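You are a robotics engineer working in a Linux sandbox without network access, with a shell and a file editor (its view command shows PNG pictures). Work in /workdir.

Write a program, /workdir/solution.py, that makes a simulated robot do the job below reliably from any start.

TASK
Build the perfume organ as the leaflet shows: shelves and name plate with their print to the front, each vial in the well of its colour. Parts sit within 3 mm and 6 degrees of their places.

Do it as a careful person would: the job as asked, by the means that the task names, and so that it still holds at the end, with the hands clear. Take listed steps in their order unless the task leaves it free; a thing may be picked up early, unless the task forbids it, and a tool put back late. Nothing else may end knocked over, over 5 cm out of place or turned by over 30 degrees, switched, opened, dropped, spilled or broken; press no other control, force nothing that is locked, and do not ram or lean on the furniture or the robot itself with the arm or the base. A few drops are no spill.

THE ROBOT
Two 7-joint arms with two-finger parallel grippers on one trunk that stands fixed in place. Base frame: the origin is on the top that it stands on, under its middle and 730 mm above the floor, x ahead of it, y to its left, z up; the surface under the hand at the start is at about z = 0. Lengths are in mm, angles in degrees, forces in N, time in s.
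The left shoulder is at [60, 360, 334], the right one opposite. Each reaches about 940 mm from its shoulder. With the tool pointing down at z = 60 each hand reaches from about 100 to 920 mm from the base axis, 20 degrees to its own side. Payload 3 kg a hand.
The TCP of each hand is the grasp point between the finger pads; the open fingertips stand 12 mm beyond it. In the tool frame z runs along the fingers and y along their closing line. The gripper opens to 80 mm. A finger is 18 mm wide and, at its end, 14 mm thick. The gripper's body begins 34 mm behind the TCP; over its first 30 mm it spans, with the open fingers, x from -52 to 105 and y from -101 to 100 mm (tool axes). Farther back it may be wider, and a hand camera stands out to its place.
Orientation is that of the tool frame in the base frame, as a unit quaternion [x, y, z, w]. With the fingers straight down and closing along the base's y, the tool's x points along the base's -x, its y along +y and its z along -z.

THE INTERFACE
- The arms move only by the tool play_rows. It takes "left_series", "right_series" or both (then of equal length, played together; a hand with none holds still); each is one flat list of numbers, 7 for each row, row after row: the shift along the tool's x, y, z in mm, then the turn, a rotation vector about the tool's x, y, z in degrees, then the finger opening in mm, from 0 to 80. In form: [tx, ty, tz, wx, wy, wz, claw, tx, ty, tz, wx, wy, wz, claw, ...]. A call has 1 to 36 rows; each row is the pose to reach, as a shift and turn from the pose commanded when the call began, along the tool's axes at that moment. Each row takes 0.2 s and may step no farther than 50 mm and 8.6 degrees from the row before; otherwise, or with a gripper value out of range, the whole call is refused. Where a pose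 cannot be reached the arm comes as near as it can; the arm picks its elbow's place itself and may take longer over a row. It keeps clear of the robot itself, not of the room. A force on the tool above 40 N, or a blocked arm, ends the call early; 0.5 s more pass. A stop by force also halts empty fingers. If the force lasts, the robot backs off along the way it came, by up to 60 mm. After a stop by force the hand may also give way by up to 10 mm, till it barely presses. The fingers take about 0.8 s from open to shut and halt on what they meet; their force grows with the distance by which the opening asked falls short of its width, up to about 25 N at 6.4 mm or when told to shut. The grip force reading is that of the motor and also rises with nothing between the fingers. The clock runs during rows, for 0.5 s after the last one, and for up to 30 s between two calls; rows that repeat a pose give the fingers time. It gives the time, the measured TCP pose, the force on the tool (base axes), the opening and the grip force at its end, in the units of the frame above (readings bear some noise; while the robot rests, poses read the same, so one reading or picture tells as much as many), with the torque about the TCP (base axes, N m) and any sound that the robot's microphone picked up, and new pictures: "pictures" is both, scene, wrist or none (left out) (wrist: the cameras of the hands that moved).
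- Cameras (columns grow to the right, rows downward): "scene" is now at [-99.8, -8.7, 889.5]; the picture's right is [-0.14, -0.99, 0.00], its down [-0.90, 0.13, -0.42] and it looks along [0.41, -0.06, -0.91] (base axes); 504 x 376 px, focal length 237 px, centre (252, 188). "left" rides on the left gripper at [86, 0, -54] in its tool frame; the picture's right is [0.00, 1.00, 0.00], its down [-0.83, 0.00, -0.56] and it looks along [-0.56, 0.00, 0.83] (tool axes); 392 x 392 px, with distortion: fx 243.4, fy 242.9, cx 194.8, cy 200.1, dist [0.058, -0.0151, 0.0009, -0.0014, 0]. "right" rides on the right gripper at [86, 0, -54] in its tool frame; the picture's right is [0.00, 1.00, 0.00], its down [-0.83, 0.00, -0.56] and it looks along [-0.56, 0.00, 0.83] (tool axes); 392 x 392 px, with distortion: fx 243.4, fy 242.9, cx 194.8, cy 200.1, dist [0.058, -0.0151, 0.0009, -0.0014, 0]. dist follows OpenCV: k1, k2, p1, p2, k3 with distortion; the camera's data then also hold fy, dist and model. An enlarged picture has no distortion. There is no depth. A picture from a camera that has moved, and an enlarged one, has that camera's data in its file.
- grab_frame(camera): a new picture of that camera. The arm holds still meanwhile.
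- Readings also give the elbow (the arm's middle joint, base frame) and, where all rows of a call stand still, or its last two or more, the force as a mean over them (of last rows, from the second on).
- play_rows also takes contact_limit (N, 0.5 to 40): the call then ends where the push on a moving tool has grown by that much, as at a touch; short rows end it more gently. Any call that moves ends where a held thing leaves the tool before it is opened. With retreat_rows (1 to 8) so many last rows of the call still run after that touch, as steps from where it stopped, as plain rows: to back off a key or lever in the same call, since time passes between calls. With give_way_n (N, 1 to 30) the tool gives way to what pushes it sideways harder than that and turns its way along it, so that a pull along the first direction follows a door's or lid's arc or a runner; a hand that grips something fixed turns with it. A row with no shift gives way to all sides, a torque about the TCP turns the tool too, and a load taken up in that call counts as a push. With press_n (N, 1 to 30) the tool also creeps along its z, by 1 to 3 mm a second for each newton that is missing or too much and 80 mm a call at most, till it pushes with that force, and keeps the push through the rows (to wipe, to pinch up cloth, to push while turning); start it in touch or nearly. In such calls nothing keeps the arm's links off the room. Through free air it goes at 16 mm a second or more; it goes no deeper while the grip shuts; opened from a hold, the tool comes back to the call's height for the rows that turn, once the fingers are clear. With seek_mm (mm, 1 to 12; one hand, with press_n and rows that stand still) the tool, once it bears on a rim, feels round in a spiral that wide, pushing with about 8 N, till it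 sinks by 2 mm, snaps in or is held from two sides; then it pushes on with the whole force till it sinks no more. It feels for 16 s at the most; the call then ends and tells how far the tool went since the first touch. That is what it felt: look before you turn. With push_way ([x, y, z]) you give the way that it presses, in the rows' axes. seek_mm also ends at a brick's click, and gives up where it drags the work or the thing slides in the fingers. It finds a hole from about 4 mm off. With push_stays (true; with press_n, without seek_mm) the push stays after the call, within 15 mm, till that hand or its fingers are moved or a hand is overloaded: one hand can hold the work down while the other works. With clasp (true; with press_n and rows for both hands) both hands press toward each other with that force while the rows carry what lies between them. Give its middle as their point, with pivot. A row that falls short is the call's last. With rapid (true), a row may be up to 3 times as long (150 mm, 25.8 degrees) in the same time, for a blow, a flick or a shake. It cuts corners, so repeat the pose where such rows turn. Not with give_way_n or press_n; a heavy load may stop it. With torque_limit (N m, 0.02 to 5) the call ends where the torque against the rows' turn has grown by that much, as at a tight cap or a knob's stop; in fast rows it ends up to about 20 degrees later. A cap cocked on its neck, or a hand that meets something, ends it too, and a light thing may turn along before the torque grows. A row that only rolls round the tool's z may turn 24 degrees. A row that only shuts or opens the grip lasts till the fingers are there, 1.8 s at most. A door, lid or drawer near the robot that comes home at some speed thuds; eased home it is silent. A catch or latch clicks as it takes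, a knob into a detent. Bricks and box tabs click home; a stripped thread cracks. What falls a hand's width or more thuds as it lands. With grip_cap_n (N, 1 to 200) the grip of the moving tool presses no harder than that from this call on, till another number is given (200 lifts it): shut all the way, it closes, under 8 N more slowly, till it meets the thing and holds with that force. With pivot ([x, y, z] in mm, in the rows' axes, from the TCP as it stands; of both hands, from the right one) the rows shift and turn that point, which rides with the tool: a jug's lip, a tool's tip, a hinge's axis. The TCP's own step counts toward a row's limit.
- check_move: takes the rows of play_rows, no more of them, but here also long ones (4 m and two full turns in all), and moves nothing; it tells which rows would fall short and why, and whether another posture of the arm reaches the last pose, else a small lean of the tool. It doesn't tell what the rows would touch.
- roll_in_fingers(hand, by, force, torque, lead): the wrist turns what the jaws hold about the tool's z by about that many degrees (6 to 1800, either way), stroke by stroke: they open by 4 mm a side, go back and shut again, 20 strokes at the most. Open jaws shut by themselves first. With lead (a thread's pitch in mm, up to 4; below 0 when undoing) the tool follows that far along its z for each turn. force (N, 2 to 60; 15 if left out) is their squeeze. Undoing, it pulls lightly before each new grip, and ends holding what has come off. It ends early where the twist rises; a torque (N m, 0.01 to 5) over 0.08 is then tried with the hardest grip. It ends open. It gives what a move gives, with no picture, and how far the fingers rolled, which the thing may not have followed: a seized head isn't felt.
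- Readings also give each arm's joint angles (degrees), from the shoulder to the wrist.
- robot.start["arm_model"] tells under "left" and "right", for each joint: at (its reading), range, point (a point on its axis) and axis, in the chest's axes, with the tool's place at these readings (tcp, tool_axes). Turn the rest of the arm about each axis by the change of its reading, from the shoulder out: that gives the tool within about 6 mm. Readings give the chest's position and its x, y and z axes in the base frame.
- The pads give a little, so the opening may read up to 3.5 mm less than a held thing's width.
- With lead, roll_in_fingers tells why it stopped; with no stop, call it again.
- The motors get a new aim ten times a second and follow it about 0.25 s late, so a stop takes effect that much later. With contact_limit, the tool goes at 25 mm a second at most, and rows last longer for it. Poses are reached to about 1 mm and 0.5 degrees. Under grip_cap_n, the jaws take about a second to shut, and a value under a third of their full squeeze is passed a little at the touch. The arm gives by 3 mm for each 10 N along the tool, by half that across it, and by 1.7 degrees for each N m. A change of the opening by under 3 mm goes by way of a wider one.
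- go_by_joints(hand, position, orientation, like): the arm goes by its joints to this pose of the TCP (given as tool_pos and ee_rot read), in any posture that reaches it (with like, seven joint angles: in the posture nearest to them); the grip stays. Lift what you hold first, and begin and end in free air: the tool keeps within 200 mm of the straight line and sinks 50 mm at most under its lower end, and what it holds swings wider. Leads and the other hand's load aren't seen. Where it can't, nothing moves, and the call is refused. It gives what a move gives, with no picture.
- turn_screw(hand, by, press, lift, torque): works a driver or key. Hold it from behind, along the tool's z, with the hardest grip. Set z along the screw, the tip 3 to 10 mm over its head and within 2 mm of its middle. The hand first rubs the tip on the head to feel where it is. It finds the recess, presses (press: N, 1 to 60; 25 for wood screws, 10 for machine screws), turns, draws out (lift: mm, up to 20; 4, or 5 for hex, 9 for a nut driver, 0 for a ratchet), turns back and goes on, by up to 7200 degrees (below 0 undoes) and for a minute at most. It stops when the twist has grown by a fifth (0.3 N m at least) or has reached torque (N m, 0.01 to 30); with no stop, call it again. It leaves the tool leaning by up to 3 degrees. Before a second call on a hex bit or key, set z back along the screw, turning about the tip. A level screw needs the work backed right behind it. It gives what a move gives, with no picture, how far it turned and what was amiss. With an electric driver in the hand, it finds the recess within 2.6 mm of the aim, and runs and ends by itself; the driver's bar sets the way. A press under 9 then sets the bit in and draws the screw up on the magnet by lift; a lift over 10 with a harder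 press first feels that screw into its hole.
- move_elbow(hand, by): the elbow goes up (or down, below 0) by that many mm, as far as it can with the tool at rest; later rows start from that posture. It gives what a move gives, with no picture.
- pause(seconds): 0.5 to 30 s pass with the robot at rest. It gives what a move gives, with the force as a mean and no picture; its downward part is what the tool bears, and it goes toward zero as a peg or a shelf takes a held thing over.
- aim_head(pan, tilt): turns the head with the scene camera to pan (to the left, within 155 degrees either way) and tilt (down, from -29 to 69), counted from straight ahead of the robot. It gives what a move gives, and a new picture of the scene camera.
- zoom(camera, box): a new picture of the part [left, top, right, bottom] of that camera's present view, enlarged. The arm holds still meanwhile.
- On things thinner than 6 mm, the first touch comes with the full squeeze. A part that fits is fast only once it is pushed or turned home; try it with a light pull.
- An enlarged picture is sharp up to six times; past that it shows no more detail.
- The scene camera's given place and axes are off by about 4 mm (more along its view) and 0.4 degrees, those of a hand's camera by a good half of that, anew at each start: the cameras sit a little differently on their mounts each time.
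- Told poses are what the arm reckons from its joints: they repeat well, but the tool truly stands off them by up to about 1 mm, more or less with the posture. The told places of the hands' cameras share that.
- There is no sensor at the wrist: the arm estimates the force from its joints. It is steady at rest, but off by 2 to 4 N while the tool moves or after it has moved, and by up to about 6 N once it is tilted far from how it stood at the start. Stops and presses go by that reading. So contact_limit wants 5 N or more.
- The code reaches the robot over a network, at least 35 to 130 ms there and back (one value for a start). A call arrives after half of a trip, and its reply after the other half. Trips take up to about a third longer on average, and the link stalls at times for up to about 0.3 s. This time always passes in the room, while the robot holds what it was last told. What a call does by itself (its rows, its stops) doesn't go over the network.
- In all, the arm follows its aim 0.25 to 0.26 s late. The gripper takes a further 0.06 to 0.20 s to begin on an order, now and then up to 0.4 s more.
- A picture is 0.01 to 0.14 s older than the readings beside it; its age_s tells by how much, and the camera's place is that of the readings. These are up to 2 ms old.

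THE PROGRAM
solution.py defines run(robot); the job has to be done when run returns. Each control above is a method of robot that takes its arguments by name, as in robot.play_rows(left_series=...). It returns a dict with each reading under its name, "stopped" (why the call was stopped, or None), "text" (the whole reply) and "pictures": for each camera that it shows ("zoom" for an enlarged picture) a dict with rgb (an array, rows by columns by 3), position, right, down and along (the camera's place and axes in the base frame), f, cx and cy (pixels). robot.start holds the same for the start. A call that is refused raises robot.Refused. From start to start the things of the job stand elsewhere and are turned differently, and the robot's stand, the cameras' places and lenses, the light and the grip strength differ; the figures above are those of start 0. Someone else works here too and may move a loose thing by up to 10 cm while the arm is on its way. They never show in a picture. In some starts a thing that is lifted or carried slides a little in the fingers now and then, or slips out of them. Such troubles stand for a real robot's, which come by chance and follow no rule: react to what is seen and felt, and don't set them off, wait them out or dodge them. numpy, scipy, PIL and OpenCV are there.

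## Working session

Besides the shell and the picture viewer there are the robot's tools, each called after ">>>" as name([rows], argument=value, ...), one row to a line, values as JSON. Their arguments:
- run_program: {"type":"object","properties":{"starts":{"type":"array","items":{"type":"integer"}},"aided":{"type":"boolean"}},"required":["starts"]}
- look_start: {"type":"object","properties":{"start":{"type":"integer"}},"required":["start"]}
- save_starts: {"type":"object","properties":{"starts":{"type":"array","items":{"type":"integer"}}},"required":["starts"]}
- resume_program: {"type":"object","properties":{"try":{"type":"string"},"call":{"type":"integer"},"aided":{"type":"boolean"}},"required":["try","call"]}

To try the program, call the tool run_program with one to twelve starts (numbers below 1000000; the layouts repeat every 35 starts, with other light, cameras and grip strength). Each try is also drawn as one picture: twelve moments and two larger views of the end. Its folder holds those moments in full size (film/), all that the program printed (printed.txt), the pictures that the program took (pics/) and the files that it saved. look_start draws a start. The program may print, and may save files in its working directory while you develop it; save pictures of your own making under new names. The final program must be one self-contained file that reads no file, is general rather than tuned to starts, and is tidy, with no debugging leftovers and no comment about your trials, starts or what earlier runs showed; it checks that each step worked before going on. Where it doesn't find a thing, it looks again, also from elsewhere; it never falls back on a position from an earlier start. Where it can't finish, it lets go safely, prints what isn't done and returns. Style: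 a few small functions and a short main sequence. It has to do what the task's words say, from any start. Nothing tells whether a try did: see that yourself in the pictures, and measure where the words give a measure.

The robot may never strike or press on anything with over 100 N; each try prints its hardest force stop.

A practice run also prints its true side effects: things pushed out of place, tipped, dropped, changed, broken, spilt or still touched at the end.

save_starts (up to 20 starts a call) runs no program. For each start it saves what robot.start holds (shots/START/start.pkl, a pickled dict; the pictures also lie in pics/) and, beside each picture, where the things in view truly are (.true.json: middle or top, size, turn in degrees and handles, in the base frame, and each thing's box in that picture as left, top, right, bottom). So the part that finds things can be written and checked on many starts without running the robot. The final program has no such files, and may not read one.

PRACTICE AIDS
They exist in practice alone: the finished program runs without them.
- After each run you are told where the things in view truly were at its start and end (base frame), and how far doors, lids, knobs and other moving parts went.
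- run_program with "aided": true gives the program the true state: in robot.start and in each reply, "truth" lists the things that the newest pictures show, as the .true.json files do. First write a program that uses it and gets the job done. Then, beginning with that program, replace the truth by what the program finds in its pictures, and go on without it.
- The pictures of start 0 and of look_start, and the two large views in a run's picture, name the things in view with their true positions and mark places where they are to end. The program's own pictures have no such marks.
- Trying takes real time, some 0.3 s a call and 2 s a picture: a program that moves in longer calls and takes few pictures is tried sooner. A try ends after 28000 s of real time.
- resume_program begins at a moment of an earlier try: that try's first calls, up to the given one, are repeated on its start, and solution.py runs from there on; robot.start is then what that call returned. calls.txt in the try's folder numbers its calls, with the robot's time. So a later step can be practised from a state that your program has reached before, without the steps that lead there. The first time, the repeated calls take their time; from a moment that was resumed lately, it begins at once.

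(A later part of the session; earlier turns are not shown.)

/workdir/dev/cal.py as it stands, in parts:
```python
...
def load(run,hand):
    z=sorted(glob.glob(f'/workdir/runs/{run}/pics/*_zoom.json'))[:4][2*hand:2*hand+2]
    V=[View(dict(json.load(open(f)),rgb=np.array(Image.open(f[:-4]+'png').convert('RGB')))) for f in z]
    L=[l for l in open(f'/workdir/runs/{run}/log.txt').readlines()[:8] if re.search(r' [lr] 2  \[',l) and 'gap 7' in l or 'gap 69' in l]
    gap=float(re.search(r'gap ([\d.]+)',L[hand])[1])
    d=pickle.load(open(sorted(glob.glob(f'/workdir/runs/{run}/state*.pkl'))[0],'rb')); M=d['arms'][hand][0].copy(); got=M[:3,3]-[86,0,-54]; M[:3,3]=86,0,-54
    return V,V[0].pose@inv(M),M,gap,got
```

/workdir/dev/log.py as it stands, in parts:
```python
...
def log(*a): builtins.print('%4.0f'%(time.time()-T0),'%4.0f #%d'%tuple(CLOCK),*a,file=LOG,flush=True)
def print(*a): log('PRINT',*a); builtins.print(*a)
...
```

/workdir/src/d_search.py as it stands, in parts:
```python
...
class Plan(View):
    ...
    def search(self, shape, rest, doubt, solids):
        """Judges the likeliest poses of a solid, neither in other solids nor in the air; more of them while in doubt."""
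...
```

>>> run_program(starts=[54,40,36,41,44,18,43,45], aided=true)

```text
start 54: the program ran to its end; ended at 1596 s after 1026 calls; force stops 0; side effects: none; picture: runs/043_start54/film.png
truly, at the start (base frame, mm): organ base middle [405.0, -9.0, 8.0], turned -92.0 degrees; stepped side middle [326.0, -356.0, 52.0], turned -109.0 degrees; stepped side middle [311.0, -400.0, 52.0], turned -109.0 degrees; green organ shelf middle [318.0, 297.0, 20.0], turned -90.0 degrees; black essence vial middle [427.0, -282.0, 43.0], turned -109.0 degrees; red essence vial middle [309.0, -184.0, 43.0], turned -109.0 degrees; blue essence vial middle [341.0, -311.0, 43.0], turned -109.0 degrees; pink organ shelf middle [419.0, 275.0, 20.0], turned 82.0 degrees; pink essence vial middle [445.0, -230.0, 43.0], turned -109.0 degrees; purple essence vial middle [273.0, -288.0, 43.0], turned -109.0 degrees; white essence vial middle [359.0, -259.0, 43.0], turned -109.0 degrees; cream organ shelf middle [206.0, 197.0, 8.0], turned 89.0 degrees; yellow essence vial middle [377.0, -207.0, 43.0], turned -109.0 degrees; orange essence vial middle [409.0, -334.0, 43.0], turned -109.0 degrees; green essence vial middle [291.0, -236.0, 43.0], turned -109.0 degrees; name plate middle [489.0, 264.0, 21.0], turned -90.0 degrees
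truly, at the end (base frame, mm): organ base middle [406.0, -9.0, 8.0], turned -92.0 degrees; stepped side middle [426.0, 85.0, 54.0], turned -92.0 degrees; green organ shelf middle [378.0, -7.0, 40.0], turned -92.0 degrees; black essence vial middle [278.0, -8.0, 13.0], turned 4.0 degrees; red essence vial middle [321.0, -137.0, 14.0], turned -110.0 degrees; blue essence vial middle [341.0, -311.0, 43.0], turned -109.0 degrees; pink organ shelf middle [423.0, -10.0, 68.0], turned -92.0 degrees; pink essence vial middle [388.0, 48.0, 73.0], turned -62.0 degrees; purple essence vial middle [423.0, -9.0, 100.0], turned -92.0 degrees; white essence vial middle [421.0, -66.0, 100.0], turned -113.0 degrees; cream organ shelf middle [467.0, -11.0, 96.0], turned -92.0 degrees; yellow essence vial middle [469.0, 45.0, 128.0], turned -104.0 degrees; orange essence vial middle [393.0, -140.0, 13.0], turned -103.0 degrees; green essence vial middle [465.0, -68.0, 128.0], turned -86.0 degrees; name plate middle [489.0, 264.0, 21.0], turned -90.0 degrees
dropped yellow vial
dropped black vial
dropped orange vial
no hand can move the orange vial
no hand can move the orange vial
no hand can move the orange vial
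GIVEN UP orange vial
dropped pink vial
no hand can move the pink vial
no hand can move the pink vial
no hand can move the pink vial
GIVEN UP pink vial
dropped white vial
stopped in row 3 (right hand): the force on the tool changed by as much as was asked; the commanded pose now lies on the row's line, as far along as the tool got
stopped in row 3 (right hand): the force on the tool changed by as much as was asked; the commanded pose now lies on the row's line, as far along as the tool got
stopped in row 9 (right hand): the force on the tool changed by as much as was asked; the commanded pose now lies on the row's line, as far along as the tool got
stopped in row 14 (right hand): the force on the tool changed by as much as was asked; the commanded pose now lies on the row's line, as far along as the tool got
the fingers missed the black vial
GIVEN UP black vial
dropped red vial
the fingers missed the red vial
the red vial is not where it was
the red vial is not where it was
GIVEN UP red vial
the left arm falls short
not done: ['blue vial', 'name plate']

start 40: the program ran to its end; ended at 1492 s after 1049 calls; force stops 0; side effects: none; picture: runs/043_start40/film.png
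truly, at the start (base frame, mm): organ base middle [414.0, -9.0, 8.0], turned 95.0 degrees; stepped side middle [364.0, -341.0, 52.0], turned -92.0 degrees; stepped side middle [362.0, -387.0, 52.0], turned -92.0 degrees; green organ shelf middle [348.0, 265.0, 20.0], turned -90.0 degrees; black essence vial middle [440.0, -241.0, 43.0], turned -92.0 degrees; red essence vial middle [299.0, -180.0, 43.0], turned -92.0 degrees; blue essence vial middle [366.0, -293.0, 43.0], turned -92.0 degrees; pink organ shelf middle [418.0, 265.0, 20.0], turned -90.0 degrees; pink essence vial middle [443.0, -186.0, 43.0], turned -92.0 degrees; purple essence vial middle [294.0, -290.0, 43.0], turned -92.0 degrees; white essence vial middle [368.0, -238.0, 43.0], turned -92.0 degrees; cream organ shelf middle [218.0, 265.0, 8.0], turned -92.0 degrees; yellow essence vial middle [371.0, -183.0, 43.0], turned -92.0 degrees; orange essence vial middle [438.0, -296.0, 43.0], turned -92.0 degrees; green essence vial middle [296.0, -235.0, 43.0], turned -92.0 degrees; name plate middle [488.0, 265.0, 21.0], turned -90.0 degrees
truly, at the end (base frame, mm): organ base middle [305.0, -11.0, 8.0], turned 96.0 degrees; stepped side middle [278.0, 81.0, 54.0], turned 96.0 degrees; stepped side middle [300.0, -107.0, 54.0], turned 96.0 degrees; green organ shelf middle [333.0, -8.0, 40.0], turned 96.0 degrees; black essence vial middle [388.0, -124.0, 28.0], turned 173.0 degrees; red essence vial middle [333.0, -8.0, 72.0], turned 171.0 degrees; blue essence vial middle [327.0, 47.0, 72.0], turned 96.0 degrees; pink organ shelf middle [289.0, -13.0, 68.0], turned 96.0 degrees; pink essence vial middle [296.0, -68.0, 100.0], turned 53.0 degrees; purple essence vial middle [290.0, -14.0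, 100.0], turned 98.0 degrees; white essence vial middle [283.0, 43.0, 100.0], turned 56.0 degrees; cream organ shelf middle [245.0, -17.0, 96.0], turned 96.0 degrees; yellow essence vial middle [252.0, -73.0, 128.0], turned 37.0 degrees; orange essence vial middle [245.0, -18.0, 128.0], turned 98.0 degrees; green essence vial middle [240.0, 39.0, 128.0], turned 102.0 degrees; name plate middle [376.0, -4.0, 24.0], turned 96.0 degrees
dropped yellow vial
dropped pink vial
dropped white vial
dropped black vial
dropped red vial
the black vial is not where it was
the black vial is not where it was
GIVEN UP black vial
dropped blue vial
not done: []

start 36: the program ran to its end; ended at 1437 s after 1044 calls; force stops 0; side effects: none; picture: runs/043_start36/film.png
truly, at the start (base frame, mm): organ base middle [375.0, -14.0, 8.0], turned -91.0 degrees; stepped side middle [364.0, -360.0, 52.0], turned -88.0 degrees; stepped side middle [366.0, -406.0, 52.0], turned -88.0 degrees; green organ shelf middle [346.0, 284.0, 20.0], turned -88.0 degrees; black essence vial middle [432.0, -254.0, 43.0], turned -88.0 degrees; red essence vial middle [286.0, -205.0, 43.0], turned -88.0 degrees; blue essence vial middle [362.0, -312.0, 43.0], turned -88.0 degrees; pink organ shelf middle [415.0, 287.0, 20.0], turned -88.0 degrees; pink essence vial middle [430.0, -199.0, 43.0], turned -88.0 degrees; purple essence vial middle [290.0, -315.0, 43.0], turned -88.0 degrees; white essence vial middle [360.0, -257.0, 43.0], turned -88.0 degrees; cream organ shelf middle [246.0, 306.0, 20.0], turned 92.0 degrees; yellow essence vial middle [358.0, -202.0, 43.0], turned -88.0 degrees; orange essence vial middle [434.0, -309.0, 43.0], turned -88.0 degrees; green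 essence vial middle [288.0, -260.0, 43.0], turned -88.0 degrees; name plate middle [485.0, 290.0, 21.0], turned -88.0 degrees
truly, at the end (base frame, mm): organ base middle [375.0, -14.0, 8.0], turned -91.0 degrees; stepped side middle [390.0, -110.0, 54.0], turned -91.0 degrees; stepped side middle [393.0, 80.0, 54.0], turned -91.0 degrees; green organ shelf middle [347.0, -13.0, 40.0], turned -91.0 degrees; black essence vial middle [350.0, 73.0, 61.0], turned 174.0 degrees; red essence vial middle [345.0, 4.0, 63.0], turned -122.0 degrees; blue essence vial middle [346.0, -70.0, 72.0], turned -91.0 degrees; pink organ shelf middle [391.0, -14.0, 68.0], turned -91.0 degrees; pink essence vial middle [393.0, 41.0, 100.0], turned -90.0 degrees; purple essence vial middle [376.0, 4.0, 89.0], turned -169.0 degrees; white essence vial middle [390.0, -70.0, 100.0], turned -91.0 degrees; cream organ shelf middle [435.0, -15.0, 96.0], turned -91.0 degrees; yellow essence vial middle [436.0, 40.0, 128.0], turned -92.0 degrees; orange essence vial middle [436.0, -15.0, 128.0], turned -7.0 degrees; green essence vial middle [434.0, -71.0, 128.0], turned -92.0 degrees; name plate middle [303.0, -13.0, 24.0], turned -91.0 degrees
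dropped orange vial
the orange vial is not where it was
the orange vial is not where it was
dropped purple vial
the pink vial does not sit right
no hand can move the purple vial
no hand can move the purple vial
no hand can move the purple vial
GIVEN UP purple vial
dropped black vial
dropped red vial
the black vial is not where it was
no hand can move the black vial
no hand can move the black vial
GIVEN UP black vial
no hand can move the red vial
no hand can move the red vial
no hand can move the red vial
GIVEN UP red vial
not done: []

start 41: the program ran to its end; ended at 1010 s after 637 calls; force stops 0; side effects: og vial white is still touched; og vial black is still touched; picture: runs/043_start41/film.png
truly, at the start (base frame, mm): organ base middle [211.0, 8.0, 8.0], turned -82.0 degrees; stepped side middle [355.0, -333.0, 52.0], turned -88.0 degrees; stepped side middle [357.0, -379.0, 52.0], turned -88.0 degrees; green organ shelf middle [329.0, 299.0, 20.0], turned -81.0 degrees; black essence vial middle [423.0, -227.0, 43.0], turned -88.0 degrees; red essence vial middle [277.0, -178.0, 43.0], turned -88.0 degrees; blue essence vial middle [353.0, -285.0, 43.0], turned -88.0 degrees; pink organ shelf middle [391.0, 347.0, 20.0], turned -86.0 degrees; pink essence vial middle [420.0, -172.0, 43.0], turned -88.0 degrees; purple essence vial middle [281.0, -288.0, 43.0], turned -88.0 degrees; white essence vial middle [351.0, -230.0, 43.0], turned -88.0 degrees; cream organ shelf middle [259.0, 288.0, 20.0], turned -81.0 degrees; yellow essence vial middle [349.0, -175.0, 43.0], turned -88.0 degrees; orange essence vial middle [425.0, -282.0, 43.0], turned -88.0 degrees; green essence vial middle [279.0, -233.0, 43.0], turned -88.0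 degrees; name plate middle [467.0, 321.0, 21.0], turned -81.0 degrees
truly, at the end (base frame, mm): organ base middle [375.0, 12.0, 8.0], turned -82.0 degrees; stepped side middle [404.0, -80.0, 54.0], turned -82.0 degrees; green organ shelf middle [347.0, 9.0, 40.0], turned -82.0 degrees; black essence vial middle [424.0, -229.0, 44.0], turned -89.0 degrees; red essence vial middle [197.0, -160.0, 34.0], turned -19.0 degrees; blue essence vial middle [353.0, -285.0, 43.0], turned -88.0 degrees; pink organ shelf middle [391.0, 14.0, 68.0], turned -82.0 degrees; pink essence vial middle [383.0, 69.0, 100.0], turned -82.0 degrees; purple essence vial middle [390.0, 14.0, 100.0], turned -82.0 degrees; white essence vial middle [440.0, 2.0, 322.0], turned -124.0 degrees; cream organ shelf middle [435.0, 20.0, 96.0], turned -82.0 degrees; yellow essence vial middle [363.0, -120.0, 13.0], turned -81.0 degrees; orange essence vial middle [435.0, 20.0, 128.0], turned -82.0 degrees; green essence vial middle [442.0, -35.0, 128.0], turned -81.0 degrees; name plate middle [467.0, 321.0, 21.0], turned -81.0 degrees; organ leaflet middle [637.0, -7.0, 133.0], turned -90.0 degrees
dropped yellow vial
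no hand can move the yellow vial
no hand can move the yellow vial
no hand can move the yellow vial
GIVEN UP yellow vial
dropped white vial
dropped red vial
the right arm finds no way
the right arm finds no way
the right arm finds no way
the right arm finds no way
the right arm finds no way
the right arm finds no way
the right arm finds no way
the right arm finds no way
the right arm finds no way
not done: ['white vial', 'black vial', 'red vial', 'blue vial', 'name plate']

start 44: the program ran to its end; ended at 1355 s after 915 calls; force stops 0; side effects: none; picture: runs/043_start44/film.png
truly, at the start (base frame, mm): organ base middle [380.0, -10.0, 8.0], turned -90.0 degrees; stepped side middle [355.0, -340.0, 52.0], turned -95.0 degrees; stepped side middle [351.0, -386.0, 52.0], turned -95.0 degrees; green organ shelf middle [303.0, 230.0, 20.0], turned 98.0 degrees; black essence vial middle [436.0, -244.0, 43.0], turned -95.0 degrees; red essence vial middle [298.0, -176.0, 43.0], turned -95.0 degrees; blue essence vial middle [359.0, -292.0, 43.0], turned -95.0 degrees; pink organ shelf middle [406.0, 289.0, 20.0], turned 76.0 degrees; pink essence vial middle [441.0, -189.0, 43.0], turned -95.0 degrees; purple essence vial middle [288.0, -286.0, 43.0], turned -95.0 degrees; white essence vial middle [364.0, -237.0, 43.0], turned -95.0 degrees; cream organ shelf middle [207.0, 128.0, 8.0], turned -84.0 degrees; yellow essence vial middle [369.0, -183.0, 43.0], turned -95.0 degrees; orange essence vial middle [431.0, -299.0, 43.0], turned -95.0 degrees; green essence vial middle [293.0, -231.0, 43.0], turned -95.0 degrees; name plate middle [486.0, 264.0, 21.0], turned -91.0 degrees
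truly, at the end (base frame, mm): organ base middle [380.0, -10.0, 8.0], turned -90.0 degrees; stepped side middle [396.0, 85.0, 54.0], turned -90.0 degrees; stepped side middle [396.0, -105.0, 54.0], turned -90.0 degrees; green organ shelf middle [352.0, -10.0, 40.0], turned -90.0 degrees; black essence vial middle [352.0, 46.0, 72.0], turned -90.0 degrees; red essence vial middle [353.0, -10.0, 72.0], turned -90.0 degrees; blue essence vial middle [352.0, -66.0, 72.0], turned -91.0 degrees; pink organ shelf middle [396.0, -10.0, 68.0], turned -90.0 degrees; pink essence vial middle [397.0, 45.0, 100.0], turned -95.0 degrees; purple essence vial middle [396.0, -11.0, 100.0], turned -93.0 degrees; white essence vial middle [395.0, -67.0, 100.0], turned -91.0 degrees; cream organ shelf middle [440.0, -10.0, 96.0], turned -90.0 degrees; yellow essence vial middle [440.0, 45.0, 128.0], turned -90.0 degrees; orange essence vial middle [498.0, -130.0, 14.0], turned -39.0 degrees; green essence vial middle [441.0, -66.0, 128.0], turned -91.0 degrees; name plate middle [308.0, -9.0, 24.0], turned -90.0 degrees
dropped orange vial
no hand can move the orange vial
no hand can move the orange vial
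no hand can move the orange vial
GIVEN UP orange vial
dropped green vial
dropped pink vial
dropped purple vial
not done: []

start 18: the program ran to its end; ended at 1263 s after 791 calls; force stops 0; side effects: og vial black is still touched; picture: runs/043_start18/film.png
truly, at the start (base frame, mm): organ base middle [327.0, 9.0, 8.0], turned 84.0 degrees; stepped side middle [388.0, -335.0, 52.0], turned -92.0 degrees; stepped side middle [387.0, -381.0, 52.0], turned -92.0 degrees; green organ shelf middle [342.0, 284.0, 20.0], turned -90.0 degrees; black essence vial middle [463.0, -234.0, 43.0], turned -92.0 degrees; red essence vial middle [321.0, -175.0, 43.0], turned -92.0 degrees; blue essence vial middle [390.0, -287.0, 43.0], turned -92.0 degrees; pink organ shelf middle [417.0, 342.0, 20.0], turned -89.0 degrees; pink essence vial middle [465.0, -179.0, 43.0], turned -92.0 degrees; purple essence vial middle [318.0, -285.0, 43.0], turned -92.0 degrees; white essence vial middle [391.0, -232.0, 43.0], turned -92.0 degrees; cream organ shelf middle [216.0, 310.0, 18.0], turned -49.0 degrees; yellow essence vial middle [393.0, -177.0, 43.0], turned -92.0 degrees; orange essence vial middle [462.0, -289.0, 43.0], turned -92.0 degrees; green essence vial middle [319.0, -230.0, 43.0], turned -92.0 degrees; name plate middle [482.0, 283.0, 21.0], turned -90.0 degrees
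truly, at the end (base frame, mm): organ base middle [327.0, 9.0, 8.0], turned 84.0 degrees; stepped side middle [321.0, 106.0, 54.0], turned 84.0 degrees; stepped side middle [301.0, -83.0, 54.0], turned 84.0 degrees; green organ shelf middle [355.0, 6.0, 40.0], turned 84.0 degrees; black essence vial middle [440.0, 0.0, 325.0], turned 18.0 degrees; red essence vial middle [321.0, -175.0, 43.0], turned -92.0 degrees; blue essence vial middle [390.0, -287.0, 43.0], turned -92.0 degrees; pink organ shelf middle [311.0, 12.0, 68.0], turned 84.0 degrees; pink essence vial middle [306.0, -43.0, 100.0], turned -139.0 degrees; purple essence vial middle [312.0, 11.0, 100.0], turned 84.0 degrees; white essence vial middle [318.0, 68.0, 100.0], turned -45.0 degrees; cream organ shelf middle [268.0, 16.0, 96.0], turned 84.0 degrees; yellow essence vial middle [262.0, -40.0, 128.0], turned 84.0 degrees; orange essence vial middle [267.0, 15.0, 128.0], turned 143.0 degrees; green essence vial middle [273.0, 71.0, 128.0], turned 85.0 degrees; name plate middle [482.0, 283.0, 21.0], turned -90.0 degrees
dropped orange vial
dropped pink vial
dropped white vial
dropped black vial
the right arm finds no way
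the right arm finds no way
the right arm finds no way
the right arm finds no way
the right arm finds no way
the right arm finds no way
the right arm finds no way
the right arm finds no way
the right arm finds no way
the right arm finds no way
not done: ['black vial', 'red vial', 'blue vial', 'name plate']

start 43: the program ran to its end; ended at 1051 s after 826 calls; force stops 0; side effects: none; picture: runs/043_start43/film.png
truly, at the start (base frame, mm): organ base middle [317.0, -22.0, 8.0], turned -167.0 degrees; stepped side middle [335.0, -366.0, 52.0], turned -99.0 degrees; stepped side middle [329.0, -412.0, 52.0], turned -99.0 degrees; green organ shelf middle [335.0, 215.0, 20.0], turned 90.0 degrees; black essence vial middle [422.0, -275.0, 43.0], turned -99.0 degrees; red essence vial middle [288.0, -199.0, 43.0], turned -99.0 degrees; blue essence vial middle [342.0, -319.0, 43.0], turned -99.0 degrees; pink organ shelf middle [430.0, 226.0, 20.0], turned -85.0 degrees; pink essence vial middle [430.0, -221.0, 43.0], turned -99.0 degrees; purple essence vial middle [271.0, -308.0, 43.0], turned -99.0 degrees; white essence vial middle [351.0, -264.0, 43.0], turned -99.0 degrees; cream organ shelf middle [207.0, 236.0, 8.0], turned -92.0 degrees; yellow essence vial middle [359.0, -210.0, 43.0], turned -99.0 degrees; orange essence vial middle [414.0, -329.0, 43.0], turned -99.0 degrees; green essence vial middle [279.0, -254.0, 43.0], turned -99.0 degrees; name plate middle [488.0, 265.0, 21.0], turned -90.0 degrees
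truly, at the end (base frame, mm): organ base middle [317.0, -22.0, 8.0], turned -167.0 degrees; stepped side middle [229.0, -59.0, 54.0], turned -167.0 degrees; stepped side middle [414.0, -15.0, 54.0], turned -167.0 degrees; green organ shelf middle [312.0, 5.0, 40.0], turned -167.0 degrees; black essence vial middle [366.0, 18.0, 72.0], turned -166.0 degrees; red essence vial middle [311.0, 4.0, 72.0], turned -166.0 degrees; blue essence vial middle [266.0, -9.0, 74.0], turned -161.0 degrees; pink organ shelf middle [321.0, -37.0, 68.0], turned -166.0 degrees; pink essence vial middle [375.0, -24.0, 100.0], turned -166.0 degrees; purple essence vial middle [321.0, -36.0, 100.0], turned -166.0 degrees; white essence vial middle [267.0, -50.0, 100.0], turned -166.0 degrees; cream organ shelf middle [331.0, -80.0, 96.0], turned -167.0 degrees; yellow essence vial middle [386.0, -67.0, 128.0], turned -166.0 degrees; orange essence vial middle [332.0, -80.0, 128.0], turned -166.0 degrees; green essence vial middle [277.0, -92.0, 128.0], turned -166.0 degrees; name plate middle [301.0, 48.0, 24.0], turned -167.0 degrees
dropped blue vial
the blue vial is not where it was
the blue vial is not where it was
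the blue vial is not where it was
GIVEN UP blue vial
not done: []

start 45: the program ran to its end; ended at 1039 s after 759 calls; force stops 0; side effects: og vial red is still touched; picture: runs/043_start45/film.png
truly, at the start (base frame, mm): organ base middle [388.0, 7.0, 8.0], turned -83.0 degrees; stepped side middle [368.0, -369.0, 52.0], turned -88.0 degrees; stepped side middle [370.0, -415.0, 52.0], turned -88.0 degrees; green organ shelf middle [333.0, 299.0, 20.0], turned -100.0 degrees; black essence vial middle [437.0, -263.0, 43.0], turned -88.0 degrees; red essence vial middle [291.0, -214.0, 43.0], turned -88.0 degrees; blue essence vial middle [367.0, -321.0, 43.0], turned -88.0 degrees; pink organ shelf middle [429.0, 318.0, 20.0], turned 81.0 degrees; pink essence vial middle [435.0, -209.0, 43.0], turned -88.0 degrees; purple essence vial middle [295.0, -324.0, 43.0], turned -88.0 degrees; white essence vial middle [365.0, -266.0, 43.0], turned -88.0 degrees; cream organ shelf middle [209.0, 373.0, 17.0], turned 118.0 degrees; yellow essence vial middle [363.0, -211.0, 43.0], turned -88.0 degrees; orange essence vial middle [438.0, -318.0, 43.0], turned -88.0 degrees; green essence vial middle [293.0, -269.0, 43.0], turned -88.0 degrees; name plate middle [471.0, 276.0, 21.0], turned -100.0 degrees
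truly, at the end (base frame, mm): organ base middle [388.0, 7.0, 8.0], turned -83.0 degrees; stepped side middle [416.0, -86.0, 54.0], turned -83.0 degrees; stepped side middle [393.0, 103.0, 54.0], turned -83.0 degrees; green organ shelf middle [361.0, 3.0, 40.0], turned -83.0 degrees; black essence vial middle [355.0, 59.0, 72.0], turned -94.0 degrees; red essence vial middle [439.0, -1.0, 327.0], turned -99.0 degrees; blue essence vial middle [367.0, -321.0, 43.0], turned -88.0 degrees; pink organ shelf middle [405.0, 8.0, 68.0], turned -83.0 degrees; pink essence vial middle [399.0, 64.0, 100.0], turned -83.0 degrees; purple essence vial middle [404.0, 8.0, 100.0], turned -84.0 degrees; white essence vial middle [411.0, -47.0, 100.0], turned -83.0 degrees; cream organ shelf middle [448.0, 14.0, 96.0], turned -83.0 degrees; yellow essence vial middle [442.0, 69.0, 128.0], turned -84.0 degrees; orange essence vial middle [448.0, 13.0, 128.0], turned -83.0 degrees; green essence vial middle [454.0, -43.0, 128.0], turned -80.0 degrees; name plate middle [471.0, 276.0, 21.0], turned -100.0 degrees
the left side has slipped
dropped green vial
dropped red vial
the left arm finds no way
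the left arm finds no way
the left arm finds no way
the left arm finds no way
the left arm finds no way
the left arm finds no way
the left arm finds no way
the left arm finds no way
the left arm finds no way
the left arm finds no way
not done: ['red vial', 'blue vial', 'name plate']
```

```bash
cd /workdir; for r in 18 41 45; do echo == $r; n=$(grep -n "finds no way" runs/043_start$r/log.txt | head -1 | cut -d: -f1); sed -n "$((n-24)),$((n+3))p" runs/043_start$r/log.txt | grep -v " fit " | cut -c1-230; done
```

```text
== 18
1614 1029 #749   -> right [ -0.     4.74  11.   -97.52 -97.52 -45.48] ('NOTE spot', array([440.,   0., 291., 180.,   0.]))
1621 1042 #752     r 7  [515.9, -16.2, 103.2] gap 39.0 F [2.5, 2.6, -0.7]  err [-0.6  0.2 -0.3]  [18, 33, 30, 115, -67, 65, -39]
1623 1045 #756     r 3  [464.0, -63.5, 104.1] gap 39.0 F [2.3, 4.4, -2.5]  err [-0.  -0.8  0.3]  
1626 1046 #760 pick right black vial
1627 1048 #762     r 3  [471.6, -17.8, 53.1] gap 39.0 F [3.5, 0.9, -1.6]  err [ 0.2  0.  -0. ]  
1631 1051 #765     r 5  [484.7, -32.6, 29.7] gap 39.0 F [0.1, 3.8, -3.2]  err [ 0.4 -0.   0.2]  
1633 1053 #766     r 7 {'contact_limit': 7} [490.6, -39.3, 18.5] gap 39.0 F [0.1, 2.5, -1.0]  err [ 0.4  0.1 -0.2]  
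1634 1054 #767     r 2  [490.5, -39.2, 18.5] gap 26.0 F [0.3, 2.9, -0.9]  err [ 0.1  0.1 -0.1]  
1636 1056 #768     r 7  [489.8, -39.3, 48.5] gap 26.0 F [1.8, 2.5, -1.6]  err [-0.7 -0.  -0.1]  
1636 1056 #768 hand_over right
1649 1065 #771     r 9  [439.6, -4.7, 301.9] gap 26.0 F [0.2, -1.4, -1.2]  err [-0.1 -0.2 -0.2]  [-10, 30, 31, 139, 111, 111, 10]
1653 1066 #774 pick left black vial
1662 1074 #776     l 29  [440.3, -0.6, 398.1] gap 34.1 F [-0.1, 0.9, -1.6]  err [ 0.5 -0.4 -1. ]  [15, -7, 27, 116, 4, 71, -49]
1666 1076 #779     l 5  [439.4, -0.0, 367.7] gap 34.1 F [-0.2, -0.7, 0.1]  err [ 0.5 -0.  -0.6]  
1668 1078 #780     l 7 {'contact_limit': 7} [439.4, 0.2, 354.3] gap 34.1 F [-1.5, -0.8, 0.3]  err [ 0.6  0.2 -0. ]  
1670 1080 #781     l 2  [439.2, 0.2, 354.4] gap 19.8 F [-2.4, -0.7, 0.8]  err [0.1 0.1 0.1]  
1672 1082 #782     r 2  [439.7, -4.4, 301.8] gap 39.0 F [-1.1, -0.2, -0.3]  err [ 0.1  0.2 -0.2]  
1677 1085 #783     r 16  [439.4, -73.4, 244.4] gap 39.0 F [0.9, -3.1, 1.0]  err [-0.4  0.1  0.3]  [-14, 37, 23, 138, 98, 115, 6]
1702 1085 #783 PRINT the right arm finds no way
1727 1107 #784     l 2  [439.4, 0.2, 354.2] gap 19.8 F [-1.5, -0.9, 0.4]  err [ 0.2  0.  -0.2]  
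1727 1107 #784 survey 6
1753 1107 #784 PRINT the right arm finds no way
== 41
1447  848 #596   -> right [ -0.     4.74  22.   -97.52 -97.52 -45.48] ('NOTE spot', array([440.,   0., 291., 180.,   0.]))
1452  872 #598     r 27  [387.8, -217.1, 116.7] gap 39.0 F [5.5, -0.7, 0.7]  err [ 0.4 -0.4 -0.3]  [22, 6, 14, 150, -43, 56, -26]
1455  874 #602     r 3  [318.0, -224.5, 116.5] gap 39.0 F [4.0, -0.9, 1.2]  err [ 0.2 -0.4 -0.2]  
1458  875 #606 pick right white vial
1459  877 #608     r 3  [352.7, -193.5, 67.6] gap 39.0 F [3.2, 0.3, 1.3]  err [ 0.1 -0.4 -0.6]  
1463  880 #611     r 5  [355.4, -212.6, 44.3] gap 39.0 F [4.6, -2.3, 1.1]  err [ 0.3 -0.2  0.3]  
1464  882 #612     r 7 {'contact_limit': 7} [356.3, -220.5, 33.2] gap 39.0 F [3.9, -0.8, 1.6]  err [0.2 0.6 0.1]  
1465  883 #613     r 2  [356.3, -220.5, 33.1] gap 25.9 F [4.0, -0.8, 1.7]  err [ 0.1  0.3 -0. ]  
1468  885 #614     r 7  [355.9, -220.9, 63.1] gap 25.9 F [3.7, -0.3, 0.1]  err [-0.3 -0.2 -0. ]  
1468  885 #614 hand_over right
1517  912 #618     r 15  [439.7, -5.2, 312.3] gap 25.9 F [6.1, 0.5, 7.0]  err [ 0.  -0.4 -0.1]  [8, 24, 13, 141, 118, 119, 15]
1522  913 #621 pick left white vial
1529  920 #623     l 28  [444.5, 7.5, 396.4] gap 34.0 F [-2.8, 1.4, 0.9]  err [4.3 1.2 0.5]  [-54, 34, 109, 117, -31, 75, -24]
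1533  923 #626     l 5  [440.0, 5.4, 364.7] gap 34.0 F [-0.9, 0.0, 0.7]  err [-0.1  0.2 -0.7]  
1535  925 #627     l 7 {'contact_limit': 7} [439.8, 4.6, 351.3] gap 34.0 F [-1.4, 1.3, 1.9]  err [-0.3  0.3 -0.1]  
1538  926 #628     l 2  [440.2, 4.7, 351.2] gap 20.0 F [-2.6, 2.2, 0.7]  err [ 0.3  0.3 -0.1]  
1539  927 #629     r 2  [440.0, -5.1, 312.3] gap 39.8 F [6.8, 0.1, 7.6]  err [ 0.3 -0.1 -0.1]  
1541  930 #630     r 16  [441.0, -48.9, 279.7] gap 39.8 F [5.4, -0.8, 6.3] the right wrist leant on something, up to 47 N | hardest press of base, trunk or arm so far: 45 N | stopped in row 12 (right hand): the arm was blocked (ha
1551  930 #630 PRINT the right arm finds no way
1563  941 #631     l 2  [440.2, 4.5, 351.1] gap 20.0 F [-1.0, 0.6, -0.2] the right wrist leant on something, up to 7 N | hardest press of base, trunk or arm so far: 45 N err [ 0.1 -0.1 -0.2]  
1563  941 #631 survey 9
1578  941 #631   NOTE MISSED black essence vial [425.0, -229.0, 44.0] -87.0 6
== 45
1353  916 #718   -> left [ -0.     0.3   22.   -69.28  69.28  69.28] ('NOTE spot', array([440.,   0., 291.,   0.,   0.]))
1362  955 #721     l 6  [197.2, -111.0, 109.1] gap 39.1 F [1.0, -3.6, 0.5]  err [0.1 0.  0.4]  [41, 16, 30, 139, -16, 27, -32]
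1365  957 #725     l 2  [166.5, -95.3, 109.2] gap 39.1 F [0.6, -4.9, 0.5]  err [0.7 0.  0.5]  
1369  958 #729 pick left red vial
1370  960 #731     l 5  [166.2, -95.0, 59.3] gap 39.1 F [0.1, -2.4, 1.3]  err [-0.3  0.1 -0. ]  
1374  964 #734     l 5  [166.7, -94.6, 28.8] gap 39.1 F [1.3, -1.6, 2.0]  err [0.1 0.3 0.2]  
1376  966 #735     l 7 {'contact_limit': 7} [166.9, -94.9, 14.7] gap 39.1 F [-0.1, -1.9, 1.4]  err [ 0.2 -0.1  0.1]  
1377  967 #736     l 2  [166.9, -94.9, 14.7] gap 25.6 F [0.4, -2.1, 1.1]  err [ 0.1 -0.1  0. ]  
1380  969 #737     l 7  [167.0, -94.7, 44.4] gap 25.6 F [-0.5, -4.7, -1.9]  err [ 0.2  0.2 -0.3]  
1380  969 #737 hand_over left
1392  977 #739     l 36  [438.8, -0.2, 314.5] gap 25.6 F [1.5, 0.2, -6.6]  err [-1.5 -0.6  1.5]  [-47, 72, 69, 131, -108, -28, 16]
1396  978 #742 pick right red vial
1405  986 #744     r 29  [437.1, -0.8, 399.8] gap 34.0 F [-2.4, 2.8, 1.6]  err [-0.7  0.3 -0.9]  [8, -9, 34, 117, 5, 70, -50]
1410  988 #747     r 4  [438.0, -1.0, 369.6] gap 34.0 F [-1.9, 1.7, 1.5]  err [-0.2 -0.  -0.8]  
1413  990 #748     r 7 {'contact_limit': 7} [438.6, -1.2, 356.2] gap 34.0 F [-2.3, 2.0, 1.3]  err [ 0.1 -0.2 -0.2]  
1415  991 #749     r 2  [438.5, -1.2, 356.2] gap 19.6 F [-2.7, 1.8, 1.2]  err [-0.  -0.1 -0.1]  
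1417  992 #750     l 2  [439.0, -0.1, 314.2] gap 39.6 F [2.6, 0.9, -5.4]  err [ 0.2  0.1 -0.3]  
1421  996 #751     l 16  [438.9, 90.2, 314.4] gap 39.6 F [0.0, -0.3, -5.9]  err [0.4 0.4 0.3]  [-60, 73, 72, 130, -133, -33, 40]
1432  996 #751 PRINT the left arm finds no way
1438 1002 #752     r 2  [438.6, -1.1, 356.0] gap 19.4 F [-2.6, 2.4, 0.7]  err [ 0.1  0.1 -0.2]  
1438 1002 #752 survey 5
1445 1002 #752 PRINT the left arm finds no way
```

View /workdir/runs/043_start18/film.png

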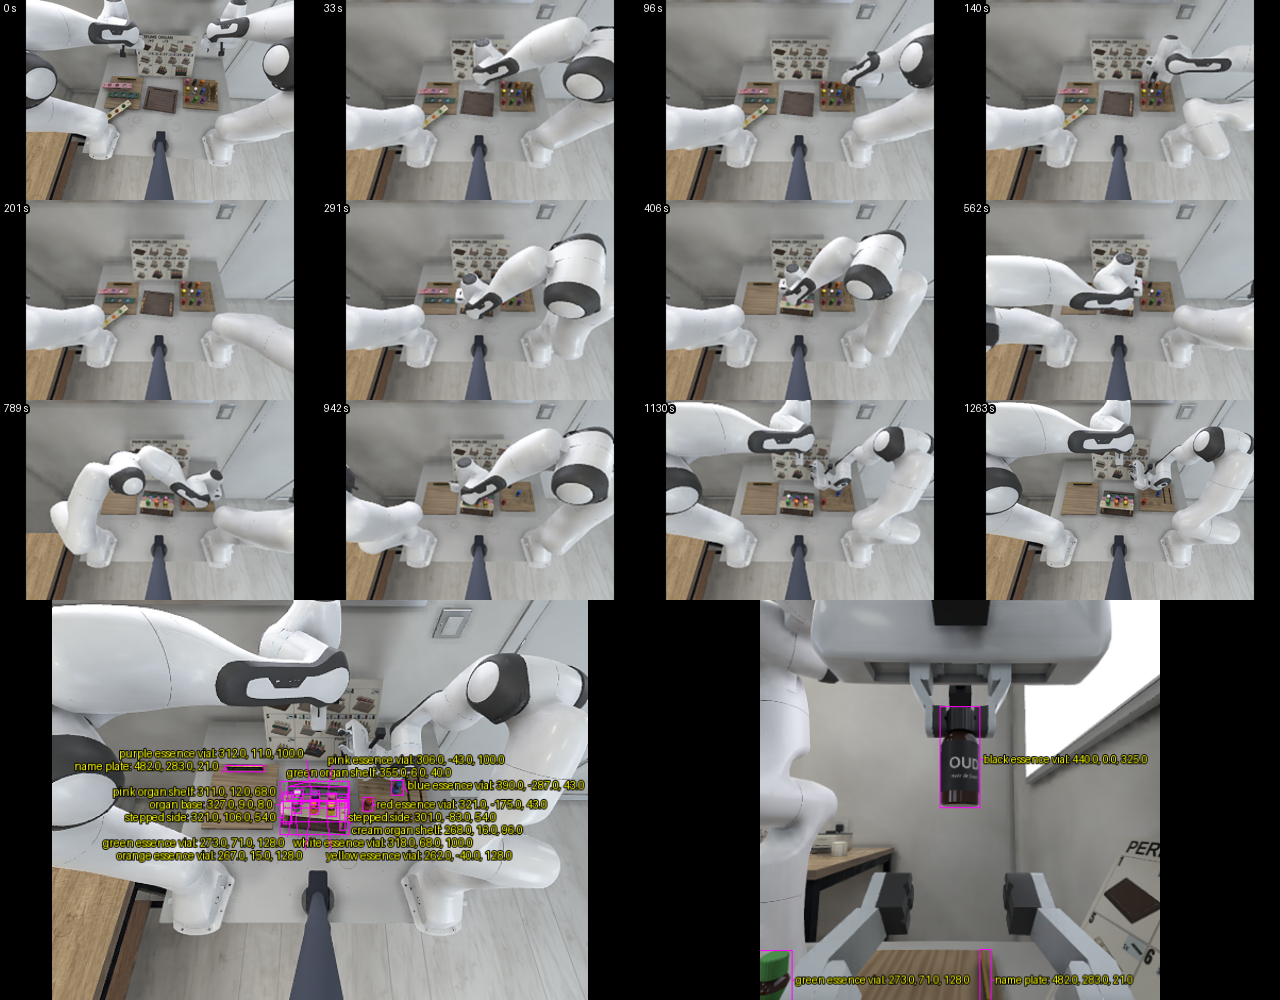

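```bash
cd /workdir; python3 - <<'E'
import pickle,glob,re,numpy as np
s=pickle.load(open('shots/0/start.pkl','rb')); print(s['arm_model']['left']['range'])
for f in sorted(glob.glob('runs/03[6-9]*/log.txt')+glob.glob('runs/04*/log.txt')):
    J=[(l[:18].strip(),eval(m.group(1))) for l in open(f) if (m:=re.search(r'(\[(?:-?\d+, ){6}-?\d+\])\s*$',l))]
    neg=[(a.split()[2],j[5]) for a,j in J if j[5]<3]
    if neg: print(f,len(J),neg[:8])
E
grep -h "leant" runs/0[34]*/log.txt | cut -c1-200 | head; grep -c hand_over runs/043*/log.txt
```

```text
[[-164.0, 164.0], [-99.0, 99.0], [-164.0, 164.0], [6.0, 174.0], [-164.0, 164.0], [-33.0, 179.0], [-209.0, 119.0]]
runs/036_start11/log.txt 50 [('#35', -4), ('#62', -7)]
runs/038_start12/log.txt 34 [('#70', -5)]
runs/039_start12/log.txt 23 [('#70', -5), ('#152', -5)]
runs/040_start11/log.txt 50 [('#35', -4), ('#62', -7)]
runs/040_start36/log.txt 43 [('#35', -4)]
runs/040_start47/log.txt 41 [('#142', -10)]
runs/041_start18/log.txt 43 [('#161', -7)]
runs/041_start51/log.txt 49 [('#86', -6)]
runs/043_start18/log.txt 51 [('#161', -8)]
runs/043_start36/log.txt 68 [('#769', -4)]
runs/043_start45/log.txt 45 [('#739', -28), ('#751', -33)]
1541  930 #630     r 16  [441.0, -48.9, 279.7] gap 39.8 F [5.4, -0.8, 6.3] the right wrist leant on something, up to 47 N | hardest press of base, trunk or arm so far: 45 N | stopped in row 12 (right 
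1563  941 #631     l 2  [440.2, 4.5, 351.1] gap 20.0 F [-1.0, 0.6, -0.2] the right wrist leant on something, up to 7 N | hardest press of base, trunk or arm so far: 45 N err [ 0.1 -0.1 -0.2]  
1591  952 #632     l 2  [440.2, 4.5, 351.1] gap 20.0 F [-0.3, 0.4, 0.1] the right wrist leant on something, up to 7 N | hardest press of base, trunk or arm so far: 45 N err [ 0.1 -0.  -0.1]  
1620  965 #633     l 2  [440.2, 4.5, 351.1] gap 20.0 F [-1.1, 0.4, -0.6] the right wrist leant on something, up to 6 N | hardest press of base, trunk or arm so far: 45 N err [ 0. -0. -0.]  
1646  976 #634     l 2  [440.2, 4.5, 351.1] gap 20.0 F [-0.4, 0.0, -1.1] the right wrist leant on something, up to 6 N | hardest press of base, trunk or arm so far: 45 N err [ 0. -0. -0.]  
1671  988 #635     l 2  [440.2, 4.5, 351.1] gap 20.0 F [-0.7, -0.8, -1.5] the right wrist leant on something, up to 6 N | hardest press of base, trunk or arm so far: 45 N err [ 0. -0. -0.]  
1694  999 #636     l 2  [440.2, 4.5, 351.1] gap 20.0 F [-0.7, 0.0, -1.9] the right wrist leant on something, up to 6 N | hardest press of base, trunk or arm so far: 45 N err [ 0. -0. -0.]  
1717 1010 #637     l 2  [440.2, 4.5, 351.1] gap 20.0 F [-1.0, -1.0, -1.2] the right wrist leant on something, up to 5 N | hardest press of base, trunk or arm so far: 45 N err [ 0. -0. -0.]  
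runs/043_start18/log.txt:2
runs/043_start36/log.txt:2
runs/043_start40/log.txt:0
runs/043_start41/log.txt:1
runs/043_start43/log.txt:0
runs/043_start44/log.txt:0
runs/043_start45/log.txt:1
runs/043_start54/log.txt:3
```

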